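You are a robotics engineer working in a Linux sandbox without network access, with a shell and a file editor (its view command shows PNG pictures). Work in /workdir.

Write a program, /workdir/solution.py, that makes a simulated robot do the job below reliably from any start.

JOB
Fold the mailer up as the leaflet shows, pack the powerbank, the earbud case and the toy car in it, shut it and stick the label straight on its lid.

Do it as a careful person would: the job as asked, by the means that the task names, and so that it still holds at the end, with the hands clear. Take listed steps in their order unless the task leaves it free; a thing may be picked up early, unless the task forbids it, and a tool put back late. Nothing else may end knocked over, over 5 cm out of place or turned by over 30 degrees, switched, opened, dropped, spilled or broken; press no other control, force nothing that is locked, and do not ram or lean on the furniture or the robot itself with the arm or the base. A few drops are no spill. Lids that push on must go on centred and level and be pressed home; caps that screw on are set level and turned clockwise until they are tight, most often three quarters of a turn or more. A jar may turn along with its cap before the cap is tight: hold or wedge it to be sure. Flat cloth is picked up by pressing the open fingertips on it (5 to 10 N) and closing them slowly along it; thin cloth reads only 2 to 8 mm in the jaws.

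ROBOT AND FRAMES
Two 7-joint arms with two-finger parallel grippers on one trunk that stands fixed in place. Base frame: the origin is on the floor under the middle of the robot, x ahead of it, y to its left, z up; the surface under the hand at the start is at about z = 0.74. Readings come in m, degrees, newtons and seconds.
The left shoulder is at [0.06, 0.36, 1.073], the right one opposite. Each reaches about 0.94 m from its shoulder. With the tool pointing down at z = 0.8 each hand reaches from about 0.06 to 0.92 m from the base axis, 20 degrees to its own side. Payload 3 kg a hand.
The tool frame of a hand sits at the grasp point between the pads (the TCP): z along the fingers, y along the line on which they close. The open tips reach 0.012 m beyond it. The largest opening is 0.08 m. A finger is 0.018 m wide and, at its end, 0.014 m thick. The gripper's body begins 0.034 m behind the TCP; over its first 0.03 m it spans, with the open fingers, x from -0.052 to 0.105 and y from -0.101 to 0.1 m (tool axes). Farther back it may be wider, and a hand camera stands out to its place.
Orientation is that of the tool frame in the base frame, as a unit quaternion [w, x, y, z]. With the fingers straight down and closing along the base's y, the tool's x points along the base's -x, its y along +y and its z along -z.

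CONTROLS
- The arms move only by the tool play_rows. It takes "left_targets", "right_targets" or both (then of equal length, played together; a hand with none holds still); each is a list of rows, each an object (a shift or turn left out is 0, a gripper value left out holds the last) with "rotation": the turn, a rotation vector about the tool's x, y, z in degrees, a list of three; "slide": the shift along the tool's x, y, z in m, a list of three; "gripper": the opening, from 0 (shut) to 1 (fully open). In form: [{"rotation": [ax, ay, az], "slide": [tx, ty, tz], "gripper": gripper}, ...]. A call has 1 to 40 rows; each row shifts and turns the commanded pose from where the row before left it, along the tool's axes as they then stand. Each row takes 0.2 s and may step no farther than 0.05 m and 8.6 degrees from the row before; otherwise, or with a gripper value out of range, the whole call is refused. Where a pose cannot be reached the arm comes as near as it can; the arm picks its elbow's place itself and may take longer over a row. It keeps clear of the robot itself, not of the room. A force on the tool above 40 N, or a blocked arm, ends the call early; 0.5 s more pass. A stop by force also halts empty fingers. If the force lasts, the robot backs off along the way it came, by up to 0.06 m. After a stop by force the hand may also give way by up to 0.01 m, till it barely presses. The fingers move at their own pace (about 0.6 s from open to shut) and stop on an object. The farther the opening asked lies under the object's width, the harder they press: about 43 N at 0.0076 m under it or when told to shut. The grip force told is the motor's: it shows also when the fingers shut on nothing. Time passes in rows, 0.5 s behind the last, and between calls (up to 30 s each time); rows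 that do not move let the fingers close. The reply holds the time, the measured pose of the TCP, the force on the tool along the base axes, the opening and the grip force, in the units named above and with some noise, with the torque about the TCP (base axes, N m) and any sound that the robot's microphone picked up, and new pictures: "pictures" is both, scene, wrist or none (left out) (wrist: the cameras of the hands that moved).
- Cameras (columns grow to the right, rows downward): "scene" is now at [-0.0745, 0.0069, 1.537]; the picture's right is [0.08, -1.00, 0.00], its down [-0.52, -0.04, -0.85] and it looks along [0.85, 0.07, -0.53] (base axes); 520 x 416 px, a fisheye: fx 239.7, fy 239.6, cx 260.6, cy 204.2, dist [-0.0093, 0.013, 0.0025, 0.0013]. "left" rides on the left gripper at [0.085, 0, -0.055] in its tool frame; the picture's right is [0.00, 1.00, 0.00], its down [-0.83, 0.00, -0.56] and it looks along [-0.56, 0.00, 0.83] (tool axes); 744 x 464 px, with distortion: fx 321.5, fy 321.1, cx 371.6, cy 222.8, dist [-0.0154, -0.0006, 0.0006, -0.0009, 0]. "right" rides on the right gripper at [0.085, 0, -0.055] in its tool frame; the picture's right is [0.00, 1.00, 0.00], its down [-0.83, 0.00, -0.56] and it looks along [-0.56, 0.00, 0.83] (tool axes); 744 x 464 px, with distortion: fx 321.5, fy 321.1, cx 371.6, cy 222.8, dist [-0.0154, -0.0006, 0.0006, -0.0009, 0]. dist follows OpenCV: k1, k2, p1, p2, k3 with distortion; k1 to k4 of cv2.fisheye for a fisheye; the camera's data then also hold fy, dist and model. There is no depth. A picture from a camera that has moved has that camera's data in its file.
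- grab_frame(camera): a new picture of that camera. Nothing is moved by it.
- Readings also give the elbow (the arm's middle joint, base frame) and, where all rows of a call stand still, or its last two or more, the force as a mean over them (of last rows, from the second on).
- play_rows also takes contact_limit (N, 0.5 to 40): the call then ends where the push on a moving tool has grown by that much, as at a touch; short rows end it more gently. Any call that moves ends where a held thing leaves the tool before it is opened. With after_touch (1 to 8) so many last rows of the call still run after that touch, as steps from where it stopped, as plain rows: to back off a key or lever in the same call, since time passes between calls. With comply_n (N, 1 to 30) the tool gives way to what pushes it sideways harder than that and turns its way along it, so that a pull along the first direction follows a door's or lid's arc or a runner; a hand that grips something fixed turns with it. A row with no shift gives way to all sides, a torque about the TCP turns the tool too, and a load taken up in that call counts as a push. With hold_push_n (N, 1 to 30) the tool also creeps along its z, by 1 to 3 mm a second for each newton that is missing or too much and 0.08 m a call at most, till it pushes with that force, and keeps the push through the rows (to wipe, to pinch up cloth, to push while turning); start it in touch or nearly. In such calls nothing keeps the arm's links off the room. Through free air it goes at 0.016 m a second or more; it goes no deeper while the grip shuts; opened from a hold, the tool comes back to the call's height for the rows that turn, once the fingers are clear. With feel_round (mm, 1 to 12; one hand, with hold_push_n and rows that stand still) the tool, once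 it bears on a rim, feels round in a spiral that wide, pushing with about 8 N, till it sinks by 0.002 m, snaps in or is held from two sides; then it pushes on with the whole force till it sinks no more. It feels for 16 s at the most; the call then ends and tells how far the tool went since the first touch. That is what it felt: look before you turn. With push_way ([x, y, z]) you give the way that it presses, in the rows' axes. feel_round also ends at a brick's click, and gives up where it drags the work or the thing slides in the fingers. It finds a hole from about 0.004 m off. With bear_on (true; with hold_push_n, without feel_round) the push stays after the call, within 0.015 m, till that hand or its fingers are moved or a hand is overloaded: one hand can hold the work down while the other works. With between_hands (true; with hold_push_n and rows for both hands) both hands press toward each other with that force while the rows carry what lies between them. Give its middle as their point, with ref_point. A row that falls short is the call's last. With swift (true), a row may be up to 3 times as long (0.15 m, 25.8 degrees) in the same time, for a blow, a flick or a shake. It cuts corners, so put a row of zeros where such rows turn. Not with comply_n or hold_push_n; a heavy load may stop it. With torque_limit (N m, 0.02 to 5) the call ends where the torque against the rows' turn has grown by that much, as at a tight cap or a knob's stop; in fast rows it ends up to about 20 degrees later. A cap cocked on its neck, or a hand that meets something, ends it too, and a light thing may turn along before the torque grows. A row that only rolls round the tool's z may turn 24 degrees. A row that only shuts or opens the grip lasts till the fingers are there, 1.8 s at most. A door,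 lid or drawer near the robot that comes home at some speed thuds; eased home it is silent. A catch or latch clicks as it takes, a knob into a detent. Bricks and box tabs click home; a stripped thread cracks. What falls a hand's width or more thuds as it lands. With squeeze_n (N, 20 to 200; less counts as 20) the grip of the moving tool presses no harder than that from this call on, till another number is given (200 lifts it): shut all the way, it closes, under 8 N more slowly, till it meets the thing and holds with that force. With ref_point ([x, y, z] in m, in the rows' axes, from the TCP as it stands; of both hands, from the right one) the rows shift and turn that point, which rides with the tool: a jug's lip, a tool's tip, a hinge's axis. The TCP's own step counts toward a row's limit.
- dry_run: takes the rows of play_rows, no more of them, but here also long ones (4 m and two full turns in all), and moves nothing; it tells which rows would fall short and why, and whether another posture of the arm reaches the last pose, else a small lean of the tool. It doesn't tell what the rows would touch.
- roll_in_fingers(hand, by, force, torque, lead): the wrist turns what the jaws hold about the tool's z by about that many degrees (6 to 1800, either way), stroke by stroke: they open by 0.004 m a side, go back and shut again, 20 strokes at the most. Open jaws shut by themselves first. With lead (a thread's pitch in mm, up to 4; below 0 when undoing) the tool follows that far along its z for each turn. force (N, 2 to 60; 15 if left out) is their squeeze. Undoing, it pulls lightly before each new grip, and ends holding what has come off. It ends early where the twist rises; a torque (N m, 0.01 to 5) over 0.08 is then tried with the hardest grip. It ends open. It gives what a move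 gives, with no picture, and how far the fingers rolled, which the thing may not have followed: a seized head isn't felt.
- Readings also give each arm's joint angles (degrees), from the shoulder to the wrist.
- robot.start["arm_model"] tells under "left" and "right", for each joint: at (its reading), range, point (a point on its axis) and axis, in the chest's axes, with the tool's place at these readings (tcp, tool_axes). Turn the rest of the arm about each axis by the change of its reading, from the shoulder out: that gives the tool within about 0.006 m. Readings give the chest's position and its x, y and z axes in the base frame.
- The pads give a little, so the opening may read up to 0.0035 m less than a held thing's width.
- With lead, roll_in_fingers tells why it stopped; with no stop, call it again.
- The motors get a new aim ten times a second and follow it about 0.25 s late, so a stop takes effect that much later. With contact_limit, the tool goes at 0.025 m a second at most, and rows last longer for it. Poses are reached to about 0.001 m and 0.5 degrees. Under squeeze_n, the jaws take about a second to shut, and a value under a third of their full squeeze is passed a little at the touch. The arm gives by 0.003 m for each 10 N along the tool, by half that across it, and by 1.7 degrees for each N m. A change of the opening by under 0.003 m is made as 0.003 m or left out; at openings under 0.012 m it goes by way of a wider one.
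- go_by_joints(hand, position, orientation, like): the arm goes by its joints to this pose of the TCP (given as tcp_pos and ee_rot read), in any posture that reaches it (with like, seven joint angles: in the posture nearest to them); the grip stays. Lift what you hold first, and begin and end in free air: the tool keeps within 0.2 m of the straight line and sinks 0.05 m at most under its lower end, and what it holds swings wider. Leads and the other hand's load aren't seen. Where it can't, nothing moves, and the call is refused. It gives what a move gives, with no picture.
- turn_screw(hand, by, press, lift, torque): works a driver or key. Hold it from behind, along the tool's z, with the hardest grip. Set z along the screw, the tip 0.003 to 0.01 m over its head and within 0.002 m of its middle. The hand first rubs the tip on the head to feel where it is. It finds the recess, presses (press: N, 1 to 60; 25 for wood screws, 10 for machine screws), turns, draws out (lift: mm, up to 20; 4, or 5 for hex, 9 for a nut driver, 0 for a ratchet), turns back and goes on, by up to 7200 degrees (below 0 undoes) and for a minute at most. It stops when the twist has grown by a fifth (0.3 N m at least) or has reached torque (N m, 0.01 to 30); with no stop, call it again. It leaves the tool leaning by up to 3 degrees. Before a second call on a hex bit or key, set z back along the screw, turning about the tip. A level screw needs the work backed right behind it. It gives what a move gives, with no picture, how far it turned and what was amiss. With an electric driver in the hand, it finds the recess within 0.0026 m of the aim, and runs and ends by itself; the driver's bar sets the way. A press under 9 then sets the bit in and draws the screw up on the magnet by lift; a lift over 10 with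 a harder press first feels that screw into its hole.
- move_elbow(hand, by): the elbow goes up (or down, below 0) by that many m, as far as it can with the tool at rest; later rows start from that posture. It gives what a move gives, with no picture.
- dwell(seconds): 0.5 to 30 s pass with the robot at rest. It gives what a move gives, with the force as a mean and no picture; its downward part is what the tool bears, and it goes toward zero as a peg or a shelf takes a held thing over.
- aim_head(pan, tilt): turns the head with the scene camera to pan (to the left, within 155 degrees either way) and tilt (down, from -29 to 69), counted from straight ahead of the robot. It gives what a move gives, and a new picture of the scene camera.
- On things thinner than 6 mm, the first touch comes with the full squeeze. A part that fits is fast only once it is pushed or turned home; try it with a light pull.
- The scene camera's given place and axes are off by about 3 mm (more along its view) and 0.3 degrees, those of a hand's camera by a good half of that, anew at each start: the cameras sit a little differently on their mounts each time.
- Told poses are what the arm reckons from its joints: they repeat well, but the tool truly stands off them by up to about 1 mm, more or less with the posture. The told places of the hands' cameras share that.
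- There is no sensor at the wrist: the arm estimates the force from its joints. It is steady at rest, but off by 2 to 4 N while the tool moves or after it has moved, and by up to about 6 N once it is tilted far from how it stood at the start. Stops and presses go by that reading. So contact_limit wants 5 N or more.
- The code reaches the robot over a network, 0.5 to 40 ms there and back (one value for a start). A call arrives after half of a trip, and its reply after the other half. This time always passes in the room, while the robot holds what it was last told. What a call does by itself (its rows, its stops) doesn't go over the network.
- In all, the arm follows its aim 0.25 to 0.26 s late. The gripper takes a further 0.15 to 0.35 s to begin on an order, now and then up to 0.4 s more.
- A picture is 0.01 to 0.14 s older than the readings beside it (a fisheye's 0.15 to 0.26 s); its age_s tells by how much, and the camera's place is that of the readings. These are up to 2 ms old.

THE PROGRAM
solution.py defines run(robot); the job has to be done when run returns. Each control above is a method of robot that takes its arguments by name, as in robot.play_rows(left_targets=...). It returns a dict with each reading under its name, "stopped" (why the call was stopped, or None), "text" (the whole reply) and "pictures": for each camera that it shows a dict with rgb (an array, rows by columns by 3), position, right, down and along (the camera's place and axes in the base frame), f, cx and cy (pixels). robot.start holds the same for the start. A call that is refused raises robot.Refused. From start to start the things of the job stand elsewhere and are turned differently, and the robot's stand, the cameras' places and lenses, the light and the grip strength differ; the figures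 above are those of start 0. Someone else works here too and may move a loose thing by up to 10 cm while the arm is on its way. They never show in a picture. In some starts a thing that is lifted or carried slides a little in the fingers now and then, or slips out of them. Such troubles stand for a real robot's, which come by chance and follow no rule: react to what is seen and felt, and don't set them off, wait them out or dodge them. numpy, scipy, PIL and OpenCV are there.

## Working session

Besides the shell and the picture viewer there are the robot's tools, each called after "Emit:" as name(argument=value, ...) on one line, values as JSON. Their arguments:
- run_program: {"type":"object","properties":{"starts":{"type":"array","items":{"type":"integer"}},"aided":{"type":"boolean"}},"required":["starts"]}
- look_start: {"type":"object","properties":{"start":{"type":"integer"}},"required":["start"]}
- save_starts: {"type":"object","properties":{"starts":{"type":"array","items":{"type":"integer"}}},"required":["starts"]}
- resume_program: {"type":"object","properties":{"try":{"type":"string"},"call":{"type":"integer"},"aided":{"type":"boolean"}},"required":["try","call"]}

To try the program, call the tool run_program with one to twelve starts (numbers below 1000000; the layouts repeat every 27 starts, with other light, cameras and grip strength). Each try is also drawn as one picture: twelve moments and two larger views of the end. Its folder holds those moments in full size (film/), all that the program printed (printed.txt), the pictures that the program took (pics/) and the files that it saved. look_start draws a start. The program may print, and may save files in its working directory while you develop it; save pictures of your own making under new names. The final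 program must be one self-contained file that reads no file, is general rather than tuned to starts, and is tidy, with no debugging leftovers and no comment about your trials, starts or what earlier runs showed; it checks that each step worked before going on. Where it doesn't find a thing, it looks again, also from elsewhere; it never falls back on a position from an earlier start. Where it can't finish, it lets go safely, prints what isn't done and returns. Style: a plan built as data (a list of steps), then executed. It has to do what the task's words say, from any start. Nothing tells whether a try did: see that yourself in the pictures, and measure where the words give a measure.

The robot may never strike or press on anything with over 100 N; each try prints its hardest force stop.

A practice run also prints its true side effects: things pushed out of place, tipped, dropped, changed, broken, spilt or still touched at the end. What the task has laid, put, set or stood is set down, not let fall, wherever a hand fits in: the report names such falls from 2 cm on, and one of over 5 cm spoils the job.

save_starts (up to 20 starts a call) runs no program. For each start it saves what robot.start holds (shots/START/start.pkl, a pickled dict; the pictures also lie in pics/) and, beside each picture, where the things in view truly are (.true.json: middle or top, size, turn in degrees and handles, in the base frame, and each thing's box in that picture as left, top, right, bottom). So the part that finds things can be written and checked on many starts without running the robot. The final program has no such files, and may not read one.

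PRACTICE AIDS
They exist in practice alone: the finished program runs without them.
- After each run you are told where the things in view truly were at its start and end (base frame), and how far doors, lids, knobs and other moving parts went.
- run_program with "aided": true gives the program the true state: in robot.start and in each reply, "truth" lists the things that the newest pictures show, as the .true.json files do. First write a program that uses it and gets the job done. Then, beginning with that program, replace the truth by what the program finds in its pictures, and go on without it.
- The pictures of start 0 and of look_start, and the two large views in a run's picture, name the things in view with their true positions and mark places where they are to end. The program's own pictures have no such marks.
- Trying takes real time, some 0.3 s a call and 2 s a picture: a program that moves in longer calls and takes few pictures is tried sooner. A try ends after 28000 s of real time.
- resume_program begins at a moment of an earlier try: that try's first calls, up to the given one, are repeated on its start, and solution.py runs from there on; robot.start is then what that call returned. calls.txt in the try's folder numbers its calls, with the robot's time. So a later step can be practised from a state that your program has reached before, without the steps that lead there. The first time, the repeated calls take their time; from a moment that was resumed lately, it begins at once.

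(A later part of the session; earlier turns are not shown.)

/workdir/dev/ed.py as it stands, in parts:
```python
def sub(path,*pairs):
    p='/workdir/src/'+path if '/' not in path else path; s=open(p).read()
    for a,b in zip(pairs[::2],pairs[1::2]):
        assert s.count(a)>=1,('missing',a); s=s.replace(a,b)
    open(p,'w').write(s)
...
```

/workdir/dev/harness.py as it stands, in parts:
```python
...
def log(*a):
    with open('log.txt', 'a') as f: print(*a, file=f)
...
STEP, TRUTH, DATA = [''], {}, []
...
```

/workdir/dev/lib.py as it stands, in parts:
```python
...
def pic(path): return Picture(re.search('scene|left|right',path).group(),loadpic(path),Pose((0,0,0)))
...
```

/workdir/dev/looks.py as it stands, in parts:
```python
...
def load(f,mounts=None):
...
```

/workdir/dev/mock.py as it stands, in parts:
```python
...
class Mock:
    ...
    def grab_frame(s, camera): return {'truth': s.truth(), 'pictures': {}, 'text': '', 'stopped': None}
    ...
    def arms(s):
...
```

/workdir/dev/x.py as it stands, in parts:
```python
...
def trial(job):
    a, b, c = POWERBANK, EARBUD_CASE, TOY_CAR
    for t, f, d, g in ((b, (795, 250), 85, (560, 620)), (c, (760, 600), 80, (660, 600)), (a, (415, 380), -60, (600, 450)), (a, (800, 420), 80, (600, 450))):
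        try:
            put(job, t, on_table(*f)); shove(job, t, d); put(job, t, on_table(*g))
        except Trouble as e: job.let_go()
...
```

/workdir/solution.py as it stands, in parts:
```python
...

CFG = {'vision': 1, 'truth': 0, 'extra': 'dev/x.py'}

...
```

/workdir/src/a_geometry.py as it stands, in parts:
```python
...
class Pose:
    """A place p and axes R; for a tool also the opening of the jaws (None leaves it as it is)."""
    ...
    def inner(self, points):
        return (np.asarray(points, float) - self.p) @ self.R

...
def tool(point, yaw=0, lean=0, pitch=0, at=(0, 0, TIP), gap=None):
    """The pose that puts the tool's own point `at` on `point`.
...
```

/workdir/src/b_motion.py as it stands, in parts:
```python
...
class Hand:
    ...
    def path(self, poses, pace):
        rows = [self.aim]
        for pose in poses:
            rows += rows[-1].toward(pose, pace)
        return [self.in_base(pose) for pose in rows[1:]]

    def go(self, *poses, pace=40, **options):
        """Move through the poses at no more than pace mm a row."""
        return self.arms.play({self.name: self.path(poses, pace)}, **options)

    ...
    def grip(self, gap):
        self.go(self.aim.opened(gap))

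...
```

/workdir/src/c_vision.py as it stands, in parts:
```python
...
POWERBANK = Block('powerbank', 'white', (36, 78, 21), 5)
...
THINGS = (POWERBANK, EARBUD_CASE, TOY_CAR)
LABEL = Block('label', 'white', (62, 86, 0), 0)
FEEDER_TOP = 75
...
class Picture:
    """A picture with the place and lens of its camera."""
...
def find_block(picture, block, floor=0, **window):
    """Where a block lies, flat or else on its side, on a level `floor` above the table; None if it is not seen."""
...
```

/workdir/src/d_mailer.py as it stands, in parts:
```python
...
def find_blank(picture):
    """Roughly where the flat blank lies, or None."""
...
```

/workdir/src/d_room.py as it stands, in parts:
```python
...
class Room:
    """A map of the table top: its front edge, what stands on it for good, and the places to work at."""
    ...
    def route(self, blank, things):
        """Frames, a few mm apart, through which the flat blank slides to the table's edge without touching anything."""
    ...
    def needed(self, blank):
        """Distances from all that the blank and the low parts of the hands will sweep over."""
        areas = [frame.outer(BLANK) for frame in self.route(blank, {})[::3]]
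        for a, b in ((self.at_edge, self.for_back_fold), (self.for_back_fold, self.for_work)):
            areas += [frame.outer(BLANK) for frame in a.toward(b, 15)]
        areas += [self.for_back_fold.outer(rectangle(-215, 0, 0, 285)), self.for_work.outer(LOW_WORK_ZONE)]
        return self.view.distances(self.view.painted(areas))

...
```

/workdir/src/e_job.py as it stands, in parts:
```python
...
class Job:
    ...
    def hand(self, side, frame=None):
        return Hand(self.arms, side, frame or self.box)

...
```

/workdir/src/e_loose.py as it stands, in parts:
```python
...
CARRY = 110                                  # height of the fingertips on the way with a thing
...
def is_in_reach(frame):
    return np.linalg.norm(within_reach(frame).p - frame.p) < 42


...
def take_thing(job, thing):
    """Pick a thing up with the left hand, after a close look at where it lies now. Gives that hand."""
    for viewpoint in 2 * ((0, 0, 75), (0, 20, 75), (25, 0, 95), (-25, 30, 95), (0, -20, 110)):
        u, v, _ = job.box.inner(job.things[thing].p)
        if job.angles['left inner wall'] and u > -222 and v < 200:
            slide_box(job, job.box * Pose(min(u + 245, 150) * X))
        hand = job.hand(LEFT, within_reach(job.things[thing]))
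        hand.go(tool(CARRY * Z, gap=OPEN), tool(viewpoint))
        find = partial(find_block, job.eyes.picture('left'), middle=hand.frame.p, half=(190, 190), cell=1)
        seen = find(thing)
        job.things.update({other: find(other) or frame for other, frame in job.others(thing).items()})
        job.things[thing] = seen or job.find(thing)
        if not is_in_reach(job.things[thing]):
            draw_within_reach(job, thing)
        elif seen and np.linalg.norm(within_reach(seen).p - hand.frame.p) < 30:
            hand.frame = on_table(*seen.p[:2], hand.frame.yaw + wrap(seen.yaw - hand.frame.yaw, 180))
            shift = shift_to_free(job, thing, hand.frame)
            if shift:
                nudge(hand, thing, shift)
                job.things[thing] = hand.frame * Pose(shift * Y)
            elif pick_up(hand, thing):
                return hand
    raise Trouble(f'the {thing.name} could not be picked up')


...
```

```bash
cd /workdir && ./logs 70 250
```

```text
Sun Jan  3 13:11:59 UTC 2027
#### 071_start1008
== survey the table call 0 t0
    edge 412.0 [502.  18.] [490.  42.] [520.  18.] [612.  36.] 22
== trial call 3 t2
put True
    earbud case (array([790., 250., 751.]), -180.0, 0) belief [795. 250. 740.] call 16 [10.5 48.9 -2.8 75.8  2.6 55.4  7.3]
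  ! 19 play_rows ["stopped in row 28 (left hand): the force on the tool changed by as much as was asked; the commanded pose now lies on the row's line, as far along as the tool got"]
shoved
    earbud case (array([874., 236., 751.]), 180.0, 0) belief [795. 250. 740.] call 24 [ 8.  48.8  0.7 75.9 -0.3 55.3  8.9]
draw earbud case
  ! 29 play_rows ["stopped in row 27 (left hand): the force on the tool changed by as much as was asked; the commanded pose now lies on the row's line, as far along as the tool got"]
    earbud case (array([796., 248., 751.]), 180.0, 0) belief [803.8 249.2 740. ] call 34 [ 9.6 50.6 -1.5 72.5  1.3 57.1  8.2]
put True
    earbud case (array([556., 621., 751.]), 180.0, 0) belief [560. 620. 740.] call 47 [-22.3  20.9  -5.2 124.7   3.2  34.7 -29.7]
put True
    toy car (array([757., 603., 752.]), -179.0, 0) belief [760. 600. 740.] call 60 [-16.1  47.9  -3.8  77.7   3.5  54.3 -21. ]
  ! 63 play_rows ["stopped in row 26 (left hand): the force on the tool changed by as much as was asked; the commanded pose now lies on the row's line, as far along as the tool got"]
shoved
    toy car (array([828., 627., 752.]), -180.0, 0) belief [760. 600. 740.] call 68 [-17.5  48.1  -2.   77.3   1.9  54.3 -20. ]
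draw toy car
  ! 73 play_rows ["stopped in row 26 (left hand): the force on the tool changed by as much as was asked; the commanded pose now lies on the row's line, as far along as the tool got"]
    toy car (array([772., 607., 752.]), -179.0, 0) belief [769.7 608.7 740. ] call 78 [-17.9  50.6  -2.2  72.5   2.2  56.8 -20.2]
put True
    toy car (array([656., 600., 752.]), -180.0, 0) belief [660. 600. 740.] call 91 [-19.5  32.3  -2.5 105.2   2.1  42.6 -23.3]
  ! 102 play_rows ['heard: thud']
  ! 103 play_rows ['heard: thud']
put True
    powerbank (array([-434.,  589.,   10.]), -52.0, 180) belief [415. 380. 740.] call 104 [ -5.5  -5.9   2.2 164.6   1.   21.2  -4.2]
shoved
    powerbank (array([-434.,  589.,   10.]), -52.0, 180) belief [415. 380. 740.] call 110 [ -6.   -5.5   2.9 164.1   1.2  21.5  -4.2]
draw powerbank
  ! 124 play_rows ['left hand out of reach, approached as far as the arm can: row 4 (row 4: the arm is stretched; short by 0.017 m and 4.0 degrees)']
  TROUBLE call 124 a pose is out of reach [('put', 1909), ('take_thing', 992), ('draw_within_reach', 1923)] r [ -82.  -302.4  348. ] l [-445.6  400.9  121.6]
draw powerbank
  ! 141 play_rows ['left hand out of reach, approached as far as the arm can: row 1 (row 1: the arm would meet the other arm; short by 0.036 m and 8.0 degrees)']
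  TROUBLE call 141 a pose is out of reach [('put', 1909), ('take_thing', 992), ('draw_within_reach', 1923)] r [ -81.3 -302.1  346.2] l [  92.2 -179.   119.2]
END
```

```bash
cd /workdir && cat src/c_vision.py; ls runs/071_start1008/pics | tail -22 | tr '\n' ' '; grep -h "edge" runs/06[89]*/log.txt | grep -v == | awk '{print $2}' | sort | uniq -c | tr '\n' ' '
```

```text
# -------------------------------------------------------------------------------------------- seeing

Block = namedtuple('Block', 'name colour size rounding')
POWERBANK = Block('powerbank', 'white', (36, 78, 21), 5)
EARBUD_CASE = Block('earbud case', 'pink', (44, 58, 23), 9)
TOY_CAR = Block('toy car', 'red', (27, 70, 19), 7)
THINGS = (POWERBANK, EARBUD_CASE, TOY_CAR)
LABEL = Block('label', 'white', (62, 86, 0), 0)
FEEDER_TOP = 75
FINGER_IN_VIEW = np.array([(0.34, 0.27), (0.6, 0.27), (1.1, 0.8), (0.7, 0.8), (0.34, 0.52)])


def rectangle(u0, u1, v0, v1):
    return np.array([(u0, v0, 0), (u1, v0, 0), (u1, v1, 0), (u0, v1, 0)], float)


def footprint(block):
    return rectangle(-0.5, 0.5, -0.5, 0.5) * block.size


def along_outline(corners, spacing):
    """Points spread along a closed outline, and the direction of the outline at each."""
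    points, ways = [], []
    for a, b in zip(corners, np.roll(corners, -1, 0)):
        count = max(1, round(np.linalg.norm(b - a) / spacing))
        points += [a + (b - a) * (k + 0.5) / count for k in range(count)]
        ways += [unit(b - a)] * count
    return np.array(points), np.array(ways)


def tints(rgb):
    """How red, how blue and how bright each pixel is, on a log scale."""
    r, g, b = np.moveaxis(np.log(rgb + 8), -1, 0)
    return np.stack([r - g, b - g, np.log(rgb.mean(-1) + 8)], -1)


def wood_colour(rgb):
    tint = tints(rgb)
    woody = np.all((tint > (0.05, -0.7, 4.2)) & (tint < (0.36, -0.13, 5.6)), -1)
    return np.median(rgb[woody], 0) if woody.any() else np.array([172., 144, 104])


def colour_masks(rgb):
    """Masks of the colours that matter, judged against the table's wood so that a colour cast drops out."""
    red, blue, bright = np.moveaxis(tints(rgb) - tints(wood_colour(rgb)), -1, 0)
    masks = {'wood': (abs(red) < 0.13) & (blue < 0.12) & (bright > -0.9),
             'teal': red < -0.6,
             'white': (blue > 0.12) & (abs(red + 0.17) < 0.2) & (bright > -0.5),
             'pink': (blue > 0.18) & (abs(red - 0.4) < 0.3),
             'red': binary_propagation((red > 0.9) & (bright > -1.2), mask=red > 0.4),
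             'gloss': (blue > 0.12) & (red > -0.37) & (bright > -0.3),
             'dark': (bright < -0.75) & (abs(red + 0.3) < 0.3)}
    return {name: (mask & rgb.any(-1)).astype(np.uint8) for name, mask in masks.items()}


class Picture:
    """A picture with the place and lens of its camera."""

    def __init__(self, camera, data, mount):
        self.camera, self.data, self.mount, self.rgb = camera, data, mount, data['rgb'].astype(np.float32)
        axes = np.stack([data['right'], data['down'], data['along']], 1)
        self.told = Pose(1000 * np.array(data['position']), Rotation.from_matrix(axes).as_matrix())

    @property
    def pose(self):
        return self.told * self.mount

    @cached_property
    def votes(self):
        """How much each pixel speaks for or against showing the mailer or what lies in it."""
        masks = colour_masks(cv2.GaussianBlur(self.rgb, (0, 0), 0.6))
        enclosed = cv2.morphologyEx(masks['teal'], cv2.MORPH_CLOSE, np.ones((61, 61), np.uint8)) > masks['wood']
        return np.where(masks['teal'], 1.0, enclosed - 1.0) * self.in_view

    @cached_property
    def tealness(self):
        """A mix of the colours that is near zero on wood, white and the card's cut edges."""
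        return cv2.GaussianBlur(np.maximum(self.rgb / wood_colour(self.rgb) @ (-126, 170, -44), -5), (0, 0), 0.7)

    @cached_property
    def in_view(self):
        """Mask of the pixels that the open fingers do not hide."""
        mask = np.ones(self.rgb.shape[:2], np.uint8)
        for side in SIDE if self.camera != 'scene' else ():
            finger = FINGER_IN_VIEW * (side, 1) * self.data['f'] + (self.data['cx'], self.data['cy'])
            cv2.fillConvexPoly(mask, finger.astype(np.int32), 0)
        return mask

    def painted(self, outlines, coarse):
        mask = np.zeros(self.rgb[::coarse, ::coarse].shape[:2], np.uint8)
        pixels = np.round(16 / coarse * np.clip(self.project(np.vstack(outlines)), -4000, 4000)).astype(np.int32)
        for corners in np.split(pixels, np.cumsum([len(outline) for outline in outlines[:-1]])):
            cv2.fillConvexPoly(mask, corners, 1, shift=4)
        return mask

    def project(self, points):
        x, y, z = np.moveaxis(self.pose.inner(points), -1, 0)
        k = self.data['dist']
        if self.data['model'] == 'fisheye':
            radius = np.hypot(x, y) + 1e-9
            angle = np.arctan2(radius, z)
            scale = angle * np.polyval([*k[3::-1], 1], angle ** 2) / radius
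            x, y = x * scale, y * scale
        else:
            x, y = x / np.maximum(z, 1), y / np.maximum(z, 1)
            r2 = np.minimum(x * x + y * y, 4)
            scale = np.polyval([k[4], k[1], k[0], 1], r2) + 2 * np.clip(k[2] * y + k[3] * x, -0.02, 0.02)
            x, y = x * scale + k[3] * r2, y * scale + k[2] * r2
        return np.stack([self.data['f'] * x + self.data['cx'], self.data['fy'] * y + self.data['cy']], -1)


class Eyes:
    def __init__(self, robot):
        self.robot = robot
        self.mounts = {name: Pose((0, 0, 0)) for name in ('scene', 'left', 'right')}

    def face_table(self):
        self.robot.aim_head(pan=8, tilt=48)

    def picture(self, camera):
        return Picture(camera, self.robot.grab_frame(camera=camera)['pictures'][camera], self.mounts[camera])


class TopView:
    """A picture redrawn as a map of a level plane `height` above the table: columns are x, rows are y."""

    def __init__(self, picture, middle=(620, 100), half=(480, 820), cell=4, height=0):
        self.picture, self.cell, self.height = picture, cell, height
        self.corner = np.array(middle[:2], float) - half
        cells = np.stack(np.meshgrid(*[np.arange(2 * h // cell + 1) for h in half]), -1)
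        pixels = picture.project(np.insert(self.places(cells), 2, TABLE + height, -1)).astype(np.float32)
        self.rgb = cv2.remap(cv2.GaussianBlur(picture.rgb, (0, 0), 0.6), pixels, None, cv2.INTER_LINEAR)
        self.masks = colour_masks(self.rgb)

    def places(self, cells):
        return self.corner + cells * self.cell

    def cells(self, points):
        return np.round((np.asarray(points)[..., :2] - self.corner) / self.cell).astype(np.int32)

    def without_slivers(self, mask, width):
        size = 2 * round(width / self.cell / 2) + 1
        return cv2.morphologyEx(mask, cv2.MORPH_OPEN, cv2.getStructuringElement(cv2.MORPH_ELLIPSE, (size, size)))

    def painted(self, outlines):
        mask = np.zeros(self.rgb.shape[:2], np.uint8)
        for outline in outlines:
            cv2.fillPoly(mask, [self.cells(outline)], 1)
        return mask

    def outlines(self, mask):
        return [self.places(c[:, 0]) for c in cv2.findContours(mask, cv2.RETR_EXTERNAL, cv2.CHAIN_APPROX_NONE)[0]]

    def patches(self, colour, width):
        """Outlines of the patches of a colour, with and without their gloss; parts under that width are cut off."""
        plain = self.masks[colour]
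        glossy = binary_propagation(self.without_slivers(plain, width / 2), mask=plain | self.masks['gloss'])
        return [outline for mask in (plain, glossy.astype(np.uint8))
                for outline in self.outlines(self.without_slivers(self.painted(self.outlines(mask)), width))]

    def distances(self, mask):
        """For each cell the distance to the mask; below zero inside it."""
        return self.cell * (cv2.distanceTransform(1 - mask, cv2.DIST_L2, 5) - cv2.distanceTransform(mask, cv2.DIST_L2, 5))

    def read(self, grid, points):
        columns, rows = np.moveaxis(self.cells(points), -1, 0)
        return grid[np.clip(rows, 0, grid.shape[0] - 1), np.clip(columns, 0, grid.shape[1] - 1)]


def fit_block(view, outline, block):
    """The frame (v along its length) in which the block best shows this outline, and the misfit in mm."""
    ways = np.array([(cosd(a), sind(a)) for a in range(0, 360, 10)])
    seen, middle = (outline @ ways.T).max(0), np.append(outline.mean(0), TABLE + view.height)
    corners = (np.array(block.size) / 2 - block.rounding) * (np.indices((2, 2, 2)).reshape(3, -1).T * 2 - 1)
    eye, fits = view.picture.pose.p, []
    for yaw in range(-180, 0):
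        rays = Pose(middle, rot(Z, yaw)).outer(corners) - eye
        shadow = eye + rays * (middle[2] - eye[2]) / rays[:, 2:]
        excess = seen - (shadow[:, :2] @ ways.T).max(0) - block.rounding
        shift = 2 * excess @ ways / len(ways)
        excess -= ways @ shift
        fits.append((excess.std(), abs(excess.mean()), *(middle[:2] + shift), yaw))
    uneven, oversize, *place = min(fits)
    return on_table(*place), uneven + oversize / 2


def find_block(picture, block, floor=0, **window):
    """Where a block lies, flat or else on its side, on a level `floor` above the table; None if it is not seen."""
    view = TopView(picture, height=floor + block.size[2] / 2, **window)
    width, length = block.size[:2]
    ring = along_outline(rectangle(-width / 2 - 22, width / 2 + 22, -length / 2 - 22, length / 2 + 22), 5)[0]
    ground, share = (view.masks['dark'], 0.2) if floor == FEEDER_TOP else (view.masks['wood'] | view.masks['teal'], 0.45)
    best, least = None, 5 + view.cell / 2
    sizes = [block.size, block.size[::-1]] if block in THINGS else [block.size]
    for outline, size in product(view.patches(block.colour, width / 3), sizes):
        frame, misfit = fit_block(view, outline, block._replace(size=size))
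        misfit += 2 * (size != block.size)
        if misfit < least and view.read(ground, frame.outer(ring)).mean() > share:
            best, least = frame, misfit
    return best


def sample(mask, pixels):
    return map_coordinates(mask, pixels.T[::-1], order=0)


def falling_edges(image, pixels, normals, reach):
    """How far along each normal the image falls most steeply, and how steeply."""
    offsets = np.arange(-reach - 1, reach + 1.1, 0.25)
    samples = pixels[:, None] + offsets[:, None] * normals[:, None]
    profiles = map_coordinates(image, [samples[..., 1], samples[..., 0]], order=1, mode='nearest')
    falls, offsets = profiles[:, :-8] - profiles[:, 8:], offsets[4:-4]
    best = (falls * (1 - 0.3 * abs(offsets) / reach)).argmax(1)
    steepest = falls[np.arange(len(best)), best]
    weights = np.maximum(falls - 0.6 * steepest[:, None], 0) * (abs(offsets - offsets[best, None]) < 2) + 1e-9
    return weights @ offsets / weights.sum(1), np.where(abs(offsets[best]) < reach, steepest, 0)


def image_normals(picture, points, ways):
    """Pixels of points on edges, and unit normals of those edges in the picture."""
    pixels = picture.project(points)
    return pixels, unit(picture.project(points + ways) - pixels)[:, ::-1] * (1, -1)


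def refine_label(picture, frame, reaches=(5, 3), hanging=False):
    """Fit the label's outline, from a frame in its middle, to its edges. Gives None if they are not there.

    The label may shift and turn in its own plane; one that hangs in the fingers may also droop.
    """
    def placed(fit):
        return frame * Pose((fit[0], fit[1], 0), rot(Z, fit[2])).turned(-27 * Y, X, fit[3] * hanging)

    def misses(fit):
        across = ((picture.project(placed(fit).outer(points)) - pixels) * normals).sum(1)
        return np.append((across - offsets) * (falls > 8), 0.05 * fit)

    points, ways = along_outline(rectangle(-31, 31, -43, 43), 3)
    white, fit = cv2.GaussianBlur(picture.rgb.min(2), (0, 0), 0.8), np.zeros(4)
    for reach in reaches:
        pixels, normals = image_normals(picture, placed(fit).outer(points), ways @ placed(fit).R.T)
        normals = facing(normals, pixels - pixels.mean(0))
        offsets, falls = falling_edges(white, pixels, normals, reach)
        fit = least_squares(misses, fit, loss='cauchy', f_scale=reach / 4).x
    return placed(fit) if np.mean((abs(misses(fit)[:-4]) < 1.5) & (falls > 8)) > 0.45 else None


147_left.json 147_left.png 154_left.json 154_left.png 155_scene.json 155_scene.png 156_left.json 156_left.png 157_right.json 157_right.png 159_scene.json 159_scene.png 160_left.json 160_left.png 161_right.json 161_right.png 163_scene.json 163_scene.png 164_left.json 164_left.png 165_right.json 165_right.png       1 260.0       1 268.0       3 272.0       1 308.0       1 312.0       2 316.0       1 356.0       5 360.0       1 364.0       2 368.0       1 404.0       1 408.0       1 412.0       2 416.0       1 460.0 
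```

```bash
cd /workdir && cat dev/lib.py | head -40; cat > dev/t.py <<'EOF'
from lib import *
import glob
for f in sorted(glob.glob('/workdir/runs/071_start1008/pics/1[2-6]*.json')):
    d=json.load(open(f)); cam=f.split('_')[-1][:-5]
    d['rgb']=cv2.imread(f[:-5]+'.png')[...,::-1]
    try:
        p=Picture(cam,d,Pose((0,0,0))); r=find_block(p,POWERBANK); print(f[-16:], r and r.p)
    except Exception as e: print(f, e, list(d)); break
EOF
python3 dev/t.py
```

```text
import sys,glob,pickle,json,time,os; sys.path.insert(0,'/workdir/dev')
for _f in sorted(glob.glob('/workdir/src/*.py')): exec(compile(open(_f).read(),_f,'exec'))
from vis import loadpic
np.set_printoptions(precision=1,suppress=True,linewidth=200)
LAY=pickle.load(open('/workdir/dev/lay.pkl','rb'))
def pic(path): return Picture(re.search('scene|left|right',path).group(),loadpic(path),Pose((0,0,0)))
def err(f,t,per=180,off=90):
    return None if f is None else np.array([*(f.p[:2]-np.array(t[:2])*1000),wrap(f.yaw+off-t[2],per)]).round().astype(int).tolist()
s/128_scene.json None
s/135_scene.json None
cs/137_left.json None
s/138_scene.json None
cs/139_left.json None
s/140_right.json None
s/142_scene.json None
cs/143_left.json None
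s/144_right.json None
s/146_scene.json None
cs/147_left.json [1070.   626.6  740. ]
cs/154_left.json None
s/155_scene.json None
cs/156_left.json None
s/157_right.json None
s/159_scene.json None
cs/160_left.json None
s/161_right.json None
s/163_scene.json None
cs/164_left.json None
s/165_right.json [1056.7 -616.1  740. ]
```

```bash
cd /workdir && grep -H " edge 2" runs/06[89]*/log.txt | cut -c1-60; python3 - <<'EOF'
import sys; sys.path.insert(0,'dev')
from ed import *
sub('src/e_loose.py',"        if not is_in_reach(job.things[thing]):\n","        if seen and not is_in_reach(seen):\n")
sub('dev/x.py',"((b, (795, 250), 85, (560, 620)), (c, (760, 600), 80, (660, 600)), (a, (415, 380), -60, (600, 450)), (a, (800, 420), 80, (600, 450)))","((b, (400, 480), -70, (560, 640)), (a, (370, 560), -65, (680, 520)), (a, (800, 420), 80, (650, 450)))")
EOF
cat dev/ed.py; ./build vision=1 truth=0 extra=dev/x.py; python3 -c "
import pickle;L=pickle.load(open('/workdir/dev/lay.pkl','rb'));print(type(L)); k=list(L)[0] if isinstance(L,dict) else 0; print(L[k])" | cut -c1-600
```

```text
runs/068_start13/log.txt:    edge 260.0 [362.  18.] [477.  4
runs/068_start15/log.txt:    edge 268.0 [370.  18.] [477.  4
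runs/068_start6/log.txt:    edge 272.0 [374.  24.] [429.6  7
runs/068_start8/log.txt:    edge 272.0 [374.  18.] [477.  42
runs/069_start1025/log.txt:    edge 272.0 [374.  18.] [459.3
def sub(path,*pairs):
    p='/workdir/src/'+path if '/' not in path else path; s=open(p).read()
    for a,b in zip(pairs[::2],pairs[1::2]):
        assert s.count(a)>=1,('missing',a); s=s.replace(a,b)
    open(p,'w').write(s)
def cut(path,a,b,new=''):
    p='/workdir/src/'+path if '/' not in path else path; s=open(p).read(); i=s.index(a); j=s.index(b,i+1) if b else len(s)
    open(p,'w').write(s[:i]+new+s[j:])
<class 'dict'>
{'edge': np.float64(0.363), 'blank': (0.527, 0.054, -97.0), 'feeder': (0.619, -0.271, -106.0), 'label': (0.581, -0.261, -106.0), 'bank': (0.527, 0.433, -22.0), 'case': (0.737, 0.475, -149.0), 'car': (0.771, 0.349, 1.0)}
```

Emit:
run_program(starts=[13], aided=true)

```text
start 13: the program ran to its end; ended at 232 s after 128 calls; force stops 0; side effects: left earbuds on the floor; left earbuds was dropped, not set down; earbud case was let fall 69 cm into its place; picture: runs/072_start13/film.png
truly, at the start (base frame, m): mailer middle [0.369, -0.09, 0.741], turned -94.0 degrees; powerbank middle [0.446, 0.317, 0.75], turned 5.0 degrees; mailer inside top [0.373, -0.091, 0.743], turned -94.0 degrees; earbud case middle [0.542, 0.144, 0.751], turned 127.0 degrees; toy car middle [0.335, 0.209, 0.752], turned -81.0 degrees; label middle [0.612, -0.365, 0.815], turned -122.0 degrees; label feeder middle [0.646, -0.386, 0.777], turned -122.0 degrees; mailer right lid wing middle [0.539, -0.219, 0.741], turned to 0.0 degrees (shut 90.0, open 0.0); mailer right back ear middle [0.448, -0.223, 0.741], turned to 0.0 degrees (shut 90.0, open 0.0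); mailer tuck flap middle [0.633, -0.111, 0.741], turned to -0.0 degrees (shut 90.0, open 0.0); mailer lid middle [0.548, -0.104, 0.741], turned to -0.0 degrees (shut 90.0, open 0.0); mailer left inner wall middle [0.384, 0.113, 0.741], turned to 0.0 degrees (shut 90.0, open 0.0); mailer left back ear middle [0.467, 0.029, 0.741], turned to 0.0 degrees (shut 90.0, open 0.0); mailer left wall top middle [0.382, 0.079, 0.741], turned to 0.0 degrees (shut 90.0, open 0.0); mailer left lid wing middle [0.557, 0.011, 0.741], turned to 0.0 degrees (shut 90.0, open 0.0); leaflet middle [0.898, -0.128, 0.873], turned -96.0 degrees
truly, at the end (base frame, m): mailer middle [0.369, -0.09, 0.741], turned -94.0 degrees; powerbank middle [0.649, 0.45, 0.75], turned 0.0 degrees; mailer inside top [0.373, -0.091, 0.743], turned -94.0 degrees; toy car middle [0.335, 0.209, 0.752], turned -81.0 degrees; label middle [0.612, -0.365, 0.815], turned -122.0 degrees; label feeder middle [0.646, -0.386, 0.777], turned -122.0 degrees; mailer left inner wall middle [0.384, 0.113, 0.741], turned to 0.0 degrees (shut 90.0, open 0.0)
truly, parts that move: mailer right lid wing turns from 90 (shut) to 0 (open) degrees: 0 at the start, 0 to 0 on the way, 0 at the end; mailer right back ear turns from 90 (shut) to 0 (open) degrees: 0 at the start, 0 to 0 on the way, 0 at the end; mailer tuck flap turns from 90 (shut) to 0 (open) degrees: -0 at the start, -0 to -0 on the way, -0 at the end; mailer lid turns from 90 (shut) to 0 (open) degrees: -0 at the start, -0 to -0 on the way, -0 at the end; mailer left inner wall turns from 90 (shut) to 0 (open) degrees: 0 at the start, 0 to 0 on the way, 0 at the end; mailer left back ear turns from 90 (shut) to 0 (open) degrees: 0 at the start, 0 to 0 on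 the way, 0 at the end; mailer left wall top turns from 90 (shut) to 0 (open) degrees: 0 at the start, 0 to 0 on the way, 0 at the end; mailer left lid wing turns from 90 (shut) to 0 (open) degrees: 0 at the start, 0 to 0 on the way, 0 at the end
```

```bash
cd /workdir && ./logs 70 200
```

```text
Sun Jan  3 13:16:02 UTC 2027
#### 072_start13
== survey the table call 0 t0
    edge 260.0 [362.  18.] [477.  42.] [520.  18.] [364. -92.] -96
== trial call 3 t2
put True
    earbud case (array([399., 480., 751.]), -180.0, 0) belief [400. 480. 740.] call 16 [ -8.5  -5.2 -11.9 163.6  -2.9  21.5 -17.2]
  ! 19 play_rows ["stopped in row 25 (left hand): the force on the tool changed by as much as was asked; the commanded pose now lies on the row's line, as far along as the tool got"]
shoved
    earbud case (array([335., 457., 751.]), -180.0, 0) belief [400. 480. 740.] call 24 [ -4.8  -5.4 -15.7 163.5  -3.6  21.6 -16.6]
draw earbud case
  ! 29 play_rows ["stopped in row 26 (left hand): the force on the tool changed by as much as was asked; the commanded pose now lies on the row's line, as far along as the tool got"]
    earbud case (array([387., 474., 751.]), -180.0, 0) belief [390.5 475.2 740. ] call 34 [-15.1  -6.7  -4.3 165.2  -2.   21.5 -17.7]
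  ! 45 play_rows ['heard: thud']
  ! 46 play_rows ['heard: thud']
put True
    earbud case (array([570., 611.,  22.]), 63.0, 90) belief [560. 640. 740.] call 47 [-24.5  22.2  -4.7 122.7   3.   35.2 -31.3]
put True
    powerbank (array([370., 560., 750.]), 1.0, 0) belief [370. 560. 740.] call 60 [-33.2  -4.    0.3 162.1  -0.2  21.7 -32.7]
  ! 63 play_rows ["stopped in row 28 (left hand): the force on the tool changed by as much as was asked; the commanded pose now lies on the row's line, as far along as the tool got"]
shoved
    powerbank (array([316., 526., 750.]), 0.0, 0) belief [370. 560. 740.] call 68 [-30.   -3.8  -3.  161.9  -0.3  21.9 -32.5]
  ! 76 play_rows ['stopped in row 7 (left hand): the held thing left the tool; the commanded pose is now the measured one']
put False
    powerbank (array([438., 522., 750.]), 11.0, 0) belief [680. 520. 740.] call 81 [-16.7  31.5   2.3 106.7  -1.7  41.9 -13.2]
put True
    powerbank (array([798., 418., 750.]), 0.0, 0) belief [800. 420. 740.] call 97 [-5.9 48.7  1.9 76.1 -1.9 55.  -3.6]
  ! 100 play_rows ["stopped in row 28 (left hand): the force on the tool changed by as much as was asked; the commanded pose now lies on the row's line, as far along as the tool got"]
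shoved
    powerbank (array([878., 424., 750.]), 0.0, 0) belief [800. 420. 740.] call 105 [-7.  48.7  3.2 76.4 -2.9 54.8 -3.1]
draw powerbank
  ! 110 play_rows ["stopped in row 28 (left hand): the force on the tool changed by as much as was asked; the commanded pose now lies on the row's line, as far along as the tool got"]
    powerbank (array([809., 419., 750.]), 0.0, 0) belief [809.7 419.  740. ] call 115 [-4.9 50.5  0.6 72.6 -0.5 56.6 -4.6]
  ! 125 play_rows ["stopped in row 5 (left hand): the force on the tool changed by as much as was asked; the commanded pose now lies on the row's line, as far along as the tool got"]
put True
    powerbank (array([649., 450., 750.]), 0.0, 0) belief [650. 450. 740.] call 128 [ -8.9  25.3   0.2 117.4  -0.1  37.2  -8.9]
END
```

```bash
cd /workdir && cat > dev/t.py <<'EOF'
from lib import *
ims=[]
for d in ['072_start13','071_start1008','068_start6','068_start8','069_start1000','069_start1017']:
    f=sorted(glob.glob(f'/workdir/runs/{d}/pics/*scene.png'))[1 if glob.glob(f'/workdir/runs/{d}/pics/000_scene.png') else 0]
    p=pic(f); b=find_blank(p); l=find_block(p,LABEL,FEEDER_TOP); th={t:find_block(p,t) for t in THINGS}
    r=Room(p,b,th,l); im=r.view.rgb.copy(); im[r.clearance<0]*=(1,.5,.5); im[abs(r.clearance-90)<3]=(0,0,255)
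    n=r.needed(b); im[abs(n-60)<3]=(0,255,0)
    ims.append(np.rot90(im[::-1],1)[:, ::-1][:,::-1])
cv2.imwrite('/workdir/v/a.png',np.vstack([np.hstack(ims[:3]),np.hstack(ims[3:])])[...,::-1].clip(0,255).astype(np.uint8))
EOF
python3 dev/t.py
```

```text
(no output)
```

View /workdir/v/a.png

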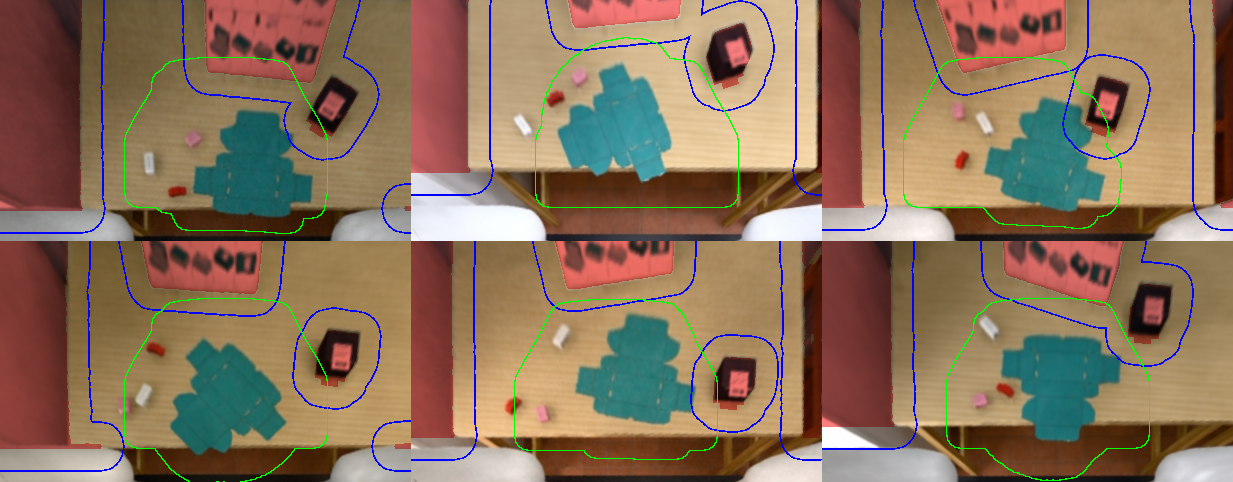

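```bash
cd /workdir && ./sum 069 | grep -A4 "1018\|1019\|1022" | cut -c1-220; grep -n "== pack" runs/069_start10{18,19,22,24}/log.txt | cut -c1-90; cat src/f_fold.py | sed -n 1,140p
```

```text
## 069_start1018 | press the label on call 401 t812 | err [ 0.4 -0.6] [1.  2.4 0.5] q 0.81 
  [pack the toy car call ] ! 286 ['row 4 (left hand): the held thing left the tool]
## 069_start1019 | press the label on call 427 t854 | err [0.1 0.1] [1.1 2.1 0.6] q 0.73 
  [pack the earbud case c] ! 287 ['row 4 (left hand): the held thing left the tool]
## 069_start1020 | press the label on call 414 t843 | err [0.5 0.2] [1.5 1.6 0.4] q 0.75 
  [pack the toy car call ] ! 316 ["row 7 (left hand): changed by as much as was askeds line, as far along as the tool got"]
## 069_start1022 | press the label on call 420 t850 | err [-0.   0.3] [0.9 1.3 0.6] q 0.72 
  [pack the toy car call ] ! 304 ['heard: thud', 'row 7 (left hand): the held thing left the tool]
## 069_start1024 | press the label on call 429 t858 | err [-0.1 -1. ] [1.1 2.  0.6] q 0.83 
  [clear the work area ca] ! 25 ["row 5 (left hand): changed by as much as was askeds line, as far along as the tool got"]
  [clear the work area ca] ! 48 ["row 5 (left hand): changed by as much as was askeds line, as far along as the tool got"]
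runs/069_start1018/log.txt:47:== pack the powerbank call 235 t496
runs/069_start1018/log.txt:50:== pack the earbud case call 256 t526
runs/069_start1018/log.txt:53:== pack the toy car call 277 t555
runs/069_start1019/log.txt:49:== pack the powerbank call 257 t527
runs/069_start1019/log.txt:52:== pack the earbud case call 278 t558
runs/069_start1019/log.txt:56:== pack the toy car call 312 t600
runs/069_start1022/log.txt:49:== pack the powerbank call 248 t521
runs/069_start1022/log.txt:52:== pack the earbud case call 273 t556
runs/069_start1022/log.txt:55:== pack the toy car call 294 t588
runs/069_start1024/log.txt:49:== pack the powerbank call 261 t531
runs/069_start1024/log.txt:52:== pack the earbud case call 283 t562
runs/069_start1024/log.txt:55:== pack the toy car call 305 t592
# ----------------------------------------------------------------------------------- folding the box

BESIDE = tool((270, -30, 130), 0, 10)
AWAY = tool((300, 0, 250), 80)
DOUBLE_WALL = 9.2   # thickness of a side wall with the ears inside it
BACK_CREASE = np.array([0, 59, MID])


def hold_down(hand, u, v, force, yaw=90, lean=0, gap=OPEN, above=100):
    """Pin the card to the table with the fingertips; the push lasts until the hand moves on."""
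    def over(height):
        return tool((u, v, CARD + height), yaw, lean, at=(9 if lean else 0, 0, TIP), gap=gap)

    hand.go(over(above), over(20))
    hand.go(over(4), pace=8)
    hand.go(over(-force * GIVE), pace=1.2)


def front_grip(u, lean=0, depth=52):
    """Poses of jaws that straddle the front wall from above, by the wall's angle."""
    def grip(angle, height=depth, gap=0):
        point = (u, -59 - height * cosd(angle), MID + height * sind(angle))
        return tool(point, 90, lean, angle - 90, (0, 0, 0), gap)
    return grip


def take_front_wall(job, hand, grip):
    """Pinch the front wall, drawing it up a little on the way. Gives the angle at which it is then held."""
    angle = min(job.angles['front wall'] + 10, 87)
    if angle < 55:
        raise Trouble('the front wall has sunk too low to be gripped')
    hand.go(grip(angle, 85, 48).moved(50 * Z), grip(angle, 85, 48))
    hand.go(grip(angle, gap=48), *[grip(angle, gap=gap) for gap in sweep(36, 12, 6)], pace=10)
    hand.pinch()
    return angle


def leave_front_wall(hand, grip, angle):
    hand.grip(40)
    hand.go(grip(angle, 85, 40), grip(angle, 85, 40).moved(40 * Z))


def slide_box(job, goal):
    """Slide the half-folded box by its front wall, unless it lies near the goal already."""
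    for _ in range(3):
        off = goal.inverse() * job.box
        if np.linalg.norm(off.p) < 18 and abs(off.yaw) < 5:
            return
        tipped = Pose((0, 0, 0)).turned(BACK_CREASE, -X, job.angles['base'])
        hand, grip = job.hand(RIGHT, job.box * tipped), front_grip(-30, depth=54)
        job.hand(LEFT, goal).go(AWAY)
        angle = take_front_wall(job, hand, grip)
        job.box, hand.frame = goal, goal * tipped
        hand.go(grip(angle, 54.5), pace=10)
        leave_front_wall(hand, grip, angle)
        job.look()
    raise Trouble('the box does not follow the hand')


def make_room_behind(job):
    slide_box(job, job.room.for_back_fold)


def make_room_beside(job):
    slide_box(job, job.room.for_work)


def under_front_wall(v, w, lean=7):
    return tool((-25, v, w), -8, lean, at=(-9, 47, TIP), gap=OPEN)


def lift_front_wall(job):
    """Catch the front wall from below, where it overhangs the table, and give it a first bend."""
    hand, holder = job.hands(RIGHT)
    hold_down(holder, 74, 84, 24, lean=14)
    hand.go(under_front_wall(-130, 100), under_front_wall(-130, -10))
    hand.go(under_front_wall(-115.5, -10), pace=3)
    hand.follow(lambda a: under_front_wall(ramp(a, 20, 60, -52.5, -57) - 63 * cosd(a), 63 * sind(a) - 10),
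                sweep(2, 68, 3), pace=4)
    hand.follow(lambda a: under_front_wall(-59 - 63 * cosd(a), 63 * sind(a) - 12), sweep(60, 30, 10), pace=10)
    hand.go(under_front_wall(-132, 12), under_front_wall(-132, 90), pace=15)
    holder.rise(60)


def crease_front_wall(job):
    """Fold the front wall far over, as the card springs half of the way back."""
    def on_face(a):
        reach = ramp(a, 90, 140, 55, 50)
        v, w = -59 - reach * cosd(a) - MID * sind(a), MID + reach * sind(a) - MID * cosd(a)
        return under_front_wall(v, w, ramp(a, 110, 140, 7, 4))

    hand, holder = job.hands(RIGHT)
    hold_down(holder, 50, 200, 26, lean=8)
    hand.go(under_front_wall(-132, 100), under_front_wall(-130, 10))
    hand.follow(lambda a: under_front_wall(-59 - 62 * cosd(a), 63 * sind(a) - 8), sweep(17, 87, 5), pace=6)
    hand.follow(on_face, [*sweep(95, 125, 5), *sweep(127, 143, 2)], pace=6)
    hand.follow(on_face, sweep(143, 53, 10), pace=10)
    hand.go(under_front_wall(-120, 90))
    holder.rise(60)


def start_back_crease(job):
    """Swing the base up against the pinned lid, so that the back wall afterwards stands off the table."""
    hand, holder = job.hands(RIGHT)
    grip = front_grip(85, lean=6)
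    angle = take_front_wall(job, hand, grip)
    swung = partial(grip(angle).turned, BACK_CREASE, -X)
    hold_down(holder, 86, 159, 18)
    hand.follow(swung, sweep(2, 64, 2))
    hand.follow(swung, [*sweep(61, 10, 3), *sweep(8.5, 2.5, 1.5)])
    holder.follow(partial(holder.aim.turned, BACK_CREASE, X), sweep(1, 23, 2), pace=5)
    holder.go(holder.aim.moved(60 * Z), tool((170, 120, 150), 90), pace=20)
    hand.follow(swung, sweep(2, 18, 2))
    hand.grip(48)
    hand.go(grip(angle, 100, 48).turned(BACK_CREASE, -X, 18))


def under_lid(angle, bend=10, out=0):
    """Shut fingers reaching in from the side under the tuck flap, by the back wall's angle."""
    slope = angle + bend
    reach = ramp(slope, 20, 90, 157, 137)
    clear = (11.7 if slope < 90 else -15.3) * cosd(slope) + FINGER * sind(slope) + MID
    v = 59 + 63 * cosd(angle) + reach * cosd(slope) + clear * sind(slope)
    w = MID + 63 * sind(angle) + reach * sind(slope) - clear * cosd(slope)
    point = np.array([87 + out, v, w])
    return tool(point, -90, 50, at=(0, 0, -3), gap=0).turned(point, Z, ramp(angle, 10, 130, -28, 18))


def crease_back_wall(job):
    """Carry the lid up and over the base, which folds the back wall."""
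    hand, holder = job.hands(LEFT)
    low = max(job.angles['back wall'] - 3, 11)
    hand.go(tool((220, 130, 190), gap=0), tool((180, 200, 170), -90, 40))
    hold_down(holder, 40, -32, 18, yaw=0, above=140)
    hand.go(under_lid(low, 0, 32).moved(40 * Z), pace=20)
    hand.go(under_lid(low, 0, 32), under_lid(low, 0), pace=8)
    hand.follow(under_lid, sweep(low - 6, 74, 3), pace=12)
    hand.follow(under_lid, sweep(71, 26, 5), pace=20)
    holder.rise(80)
    hold_down(holder, 215, 0, 22, gap=74, above=80)
```

```bash
cd /workdir && cat > dev/x.py <<'EOF'

def where(job, t):
    TRUTH.clear(); job.eyes.robot.grab_frame(camera='scene'); x = TRUTH.get(t.name)
    if not x: job.eyes.robot.grab_frame(camera='left'); x = TRUTH.get(t.name)
    log('   ', t.name, x and (job.box.inner(np.array(x['centre']) * 1000), x['yaw'], x.get('tilt')), 'belief', job.box.inner(job.things[t].p), 'call', job.arms.robot.n)
DROPS = {'powerbank': [(165, -15)], 'earbud case': [(100, -15)], 'toy car': [(10, -15)]}
exec(CFG.get('drops', ''))
JOB = []
_carry, _nudge, _slide, _drag, _fib, _take = carry, nudge, slide_box, drag_thing, find_in_box, take_thing
def carry(hand, thing, frame, route):
    if DROPS[thing.name]:
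        u, v = DROPS[thing.name].pop(0)
        hand.go(tool(CARRY * Z), pace=20); hand.frame = frame; hand.go(tool(route[0]), tool((u, v, CARRY)), pace=30); hand.grip(hand.width + 8); hand.grip(0); log('dropped at', u, v); where(JOB[0], thing)
        return False
    ok = _carry(hand, thing, frame, route); log('carried', ok); where(JOB[0], thing); return ok
def nudge(hand, thing, shift): log('nudge', thing.name, shift); _nudge(hand, thing, shift)
def slide_box(job, goal): log('slide', goal.p); _slide(job, goal)
def drag_thing(hand, start, shift, *a): log('drag', start, shift); _drag(hand, start, shift, *a)
def find_in_box(job, thing):
    r = _fib(job, thing); log('in box', r and job.box.inner(r.p)); where(job, thing); return r
EOF
grep " edge " runs/069_start1024/log.txt; ./build vision=1 truth=0 extra=dev/x.py from=069_start1024:261 plan="PLAN[:]=steps('pack the p','pack the t')" setup="job.room.edge=360; JOB.append(job)"; grep -n "^26[0-2]\|^ *26[0-2]" runs/069_start1024/calls.txt | cut -c1-100
```

```text
    edge 316.0 [406.  18.] [471.1  72. ] [515. 156.] [428.  36.] -90
== lay the blank square at the edge call 54 t72
260:260 531.1 s grab_frame
261:261 531.1 s grab_frame
262:262 533.1 s play_rows
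```

Emit:
resume_program(try="069_start1024", call=261, aided=true)

```text
start 1024: the program ran to its end; ended at 680 s after 108 calls; force stops 0; side effects: left earbuds was dropped, not set down; left car was dropped, not set down; earbud case was let fall 10 cm into its place; toy car was let fall 7 cm into its place; picture: runs/073_start1024/film.png
truly, at the start (base frame, m): mailer middle [0.426, 0.036, 0.741], turned -91.0 degrees; powerbank middle [0.519, 0.449, 0.75], turned 143.0 degrees; mailer inside top [0.43, 0.036, 0.743], turned -91.0 degrees; earbud case middle [0.543, 0.284, 0.751], turned 46.0 degrees; toy car middle [0.377, 0.463, 0.752], turned 3.0 degrees; label middle [0.57, -0.261, 0.815], turned -58.0 degrees; mailer right back ear middle [0.513, -0.092, 0.741], turned to 0.0 degrees (shut 90.0, open 0.0); mailer right outer wall middle [0.424, -0.099, 0.741], turned to -0.0 degrees (shut 90.0, open 0.0); mailer right wall top middle [0.423, -0.134, 0.741], turned to 0.0 degrees (shut 90.0, open 0.0); mailer back wall middle [0.516, 0.034, 0.741], turned to -0.0 degrees (shut 90.0, open 0.0); mailer right lid wing middle [0.604, -0.083, 0.741], turned to 0.0 degrees (shut 90.0, open 0.0); mailer right inner wall middle [0.422, -0.168, 0.741], turned to 0.0 degrees (shut 90.0, open 0.0); mailer right front ear middle [0.335, -0.089, 0.741], turned to -0.0 degrees (shut 90.0, open 0.0); mailer lid middle [0.605, 0.033, 0.741], turned to -0.0 degrees (shut 90.0, open 0.0); mailer left inner wall middle [0.429, 0.24, 0.741], turned to 0.0 degrees (shut 90.0, open 0.0); mailer front wall middle [0.336, 0.037, 0.741], turned to -0.0 degrees (shut 90.0, open 0.0)
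truly, at the end (base frame, m): mailer middle [0.513, 0.073, 0.741], turned -90.0 degrees; powerbank middle [0.509, 0.028, 0.753], turned 180.0 degrees; mailer inside top [0.517, 0.073, 0.743], turned -90.0 degrees; earbud case middle [0.519, 0.122, 0.754], turned -1.0 degrees; toy car middle [0.508, 0.12, 0.778], turned 23.0 degrees; label middle [0.57, -0.261, 0.815], turned -58.0 degrees; mailer left lid wing middle [0.574, 0.188, 0.863], turned to 1.2 degrees (shut 90.0, open 0.0); mailer right lid wing middle [0.573, -0.043, 0.863], turned to 0.0 degrees (shut 90.0, open 0.0); mailer left wall top middle [0.514, 0.173, 0.805], turned to 86.3 degrees (shut 90.0, open 0.0); mailer right wall top middle [0.513, -0.028, 0.805], turned to 80.7 degrees (shut 90.0, open 0.0); mailer tuck flap middle [0.574, 0.072, 0.947], turned to 1.2 degrees (shut 90.0, open 0.0); mailer left outer wall middle [0.514, 0.176, 0.773], turned to 89.6 degrees (shut 90.0, open 0.0); mailer right outer wall middle [0.513, -0.031, 0.773], turned to 89.6 degrees (shut 90.0, open 0.0); mailer left front ear middle [0.481, 0.173, 0.772], turned to 89.5 degrees (shut 90.0, open 0.0); mailer right front ear middle [0.48, -0.027, 0.772], turned to 89.5 degrees (shut 90.0, open 0.0); mailer right inner wall middle [0.513, -0.024, 0.775], turned to 98.5 degrees (shut 90.0, open 0.0)
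truly, parts that move: mailer right back ear turns from 90 (shut) to 0 (open) degrees: 0 at the start, -4.1 to 171.5 on the way, 89.5 at the end; mailer right outer wall turns from 90 (shut) to 0 (open) degrees: -0 at the start, -0 to 90.6 on the way, 89.6 at the end; mailer right wall top turns from 90 (shut) to 0 (open) degrees: 0 at the start, -0.2 to 91.5 on the way, 80.7 at the end; mailer back wall turns from 90 (shut) to 0 (open) degrees: -0 at the start, -0 to 89.5 on the way, 89.5 at the end; mailer right lid wing turns from 90 (shut) to 0 (open) degrees: 0 at the start, 0 to 0 on the way, 0 at the end; mailer right inner wall turns from 90 (shut) to 0 (open) degrees: 0 at the start, 0 to 109.4 on the way, 98.5 at the end; mailer right front ear turns from 90 (shut) to 0 (open) degrees: -0 at the start, -2.8 to 172 on the way, 89.5 at the end; mailer lid turns from 90 (shut) to 0 (open) degrees: -0 at the start, -0.5 to 13.9 on the way, -0.3 at the end
```

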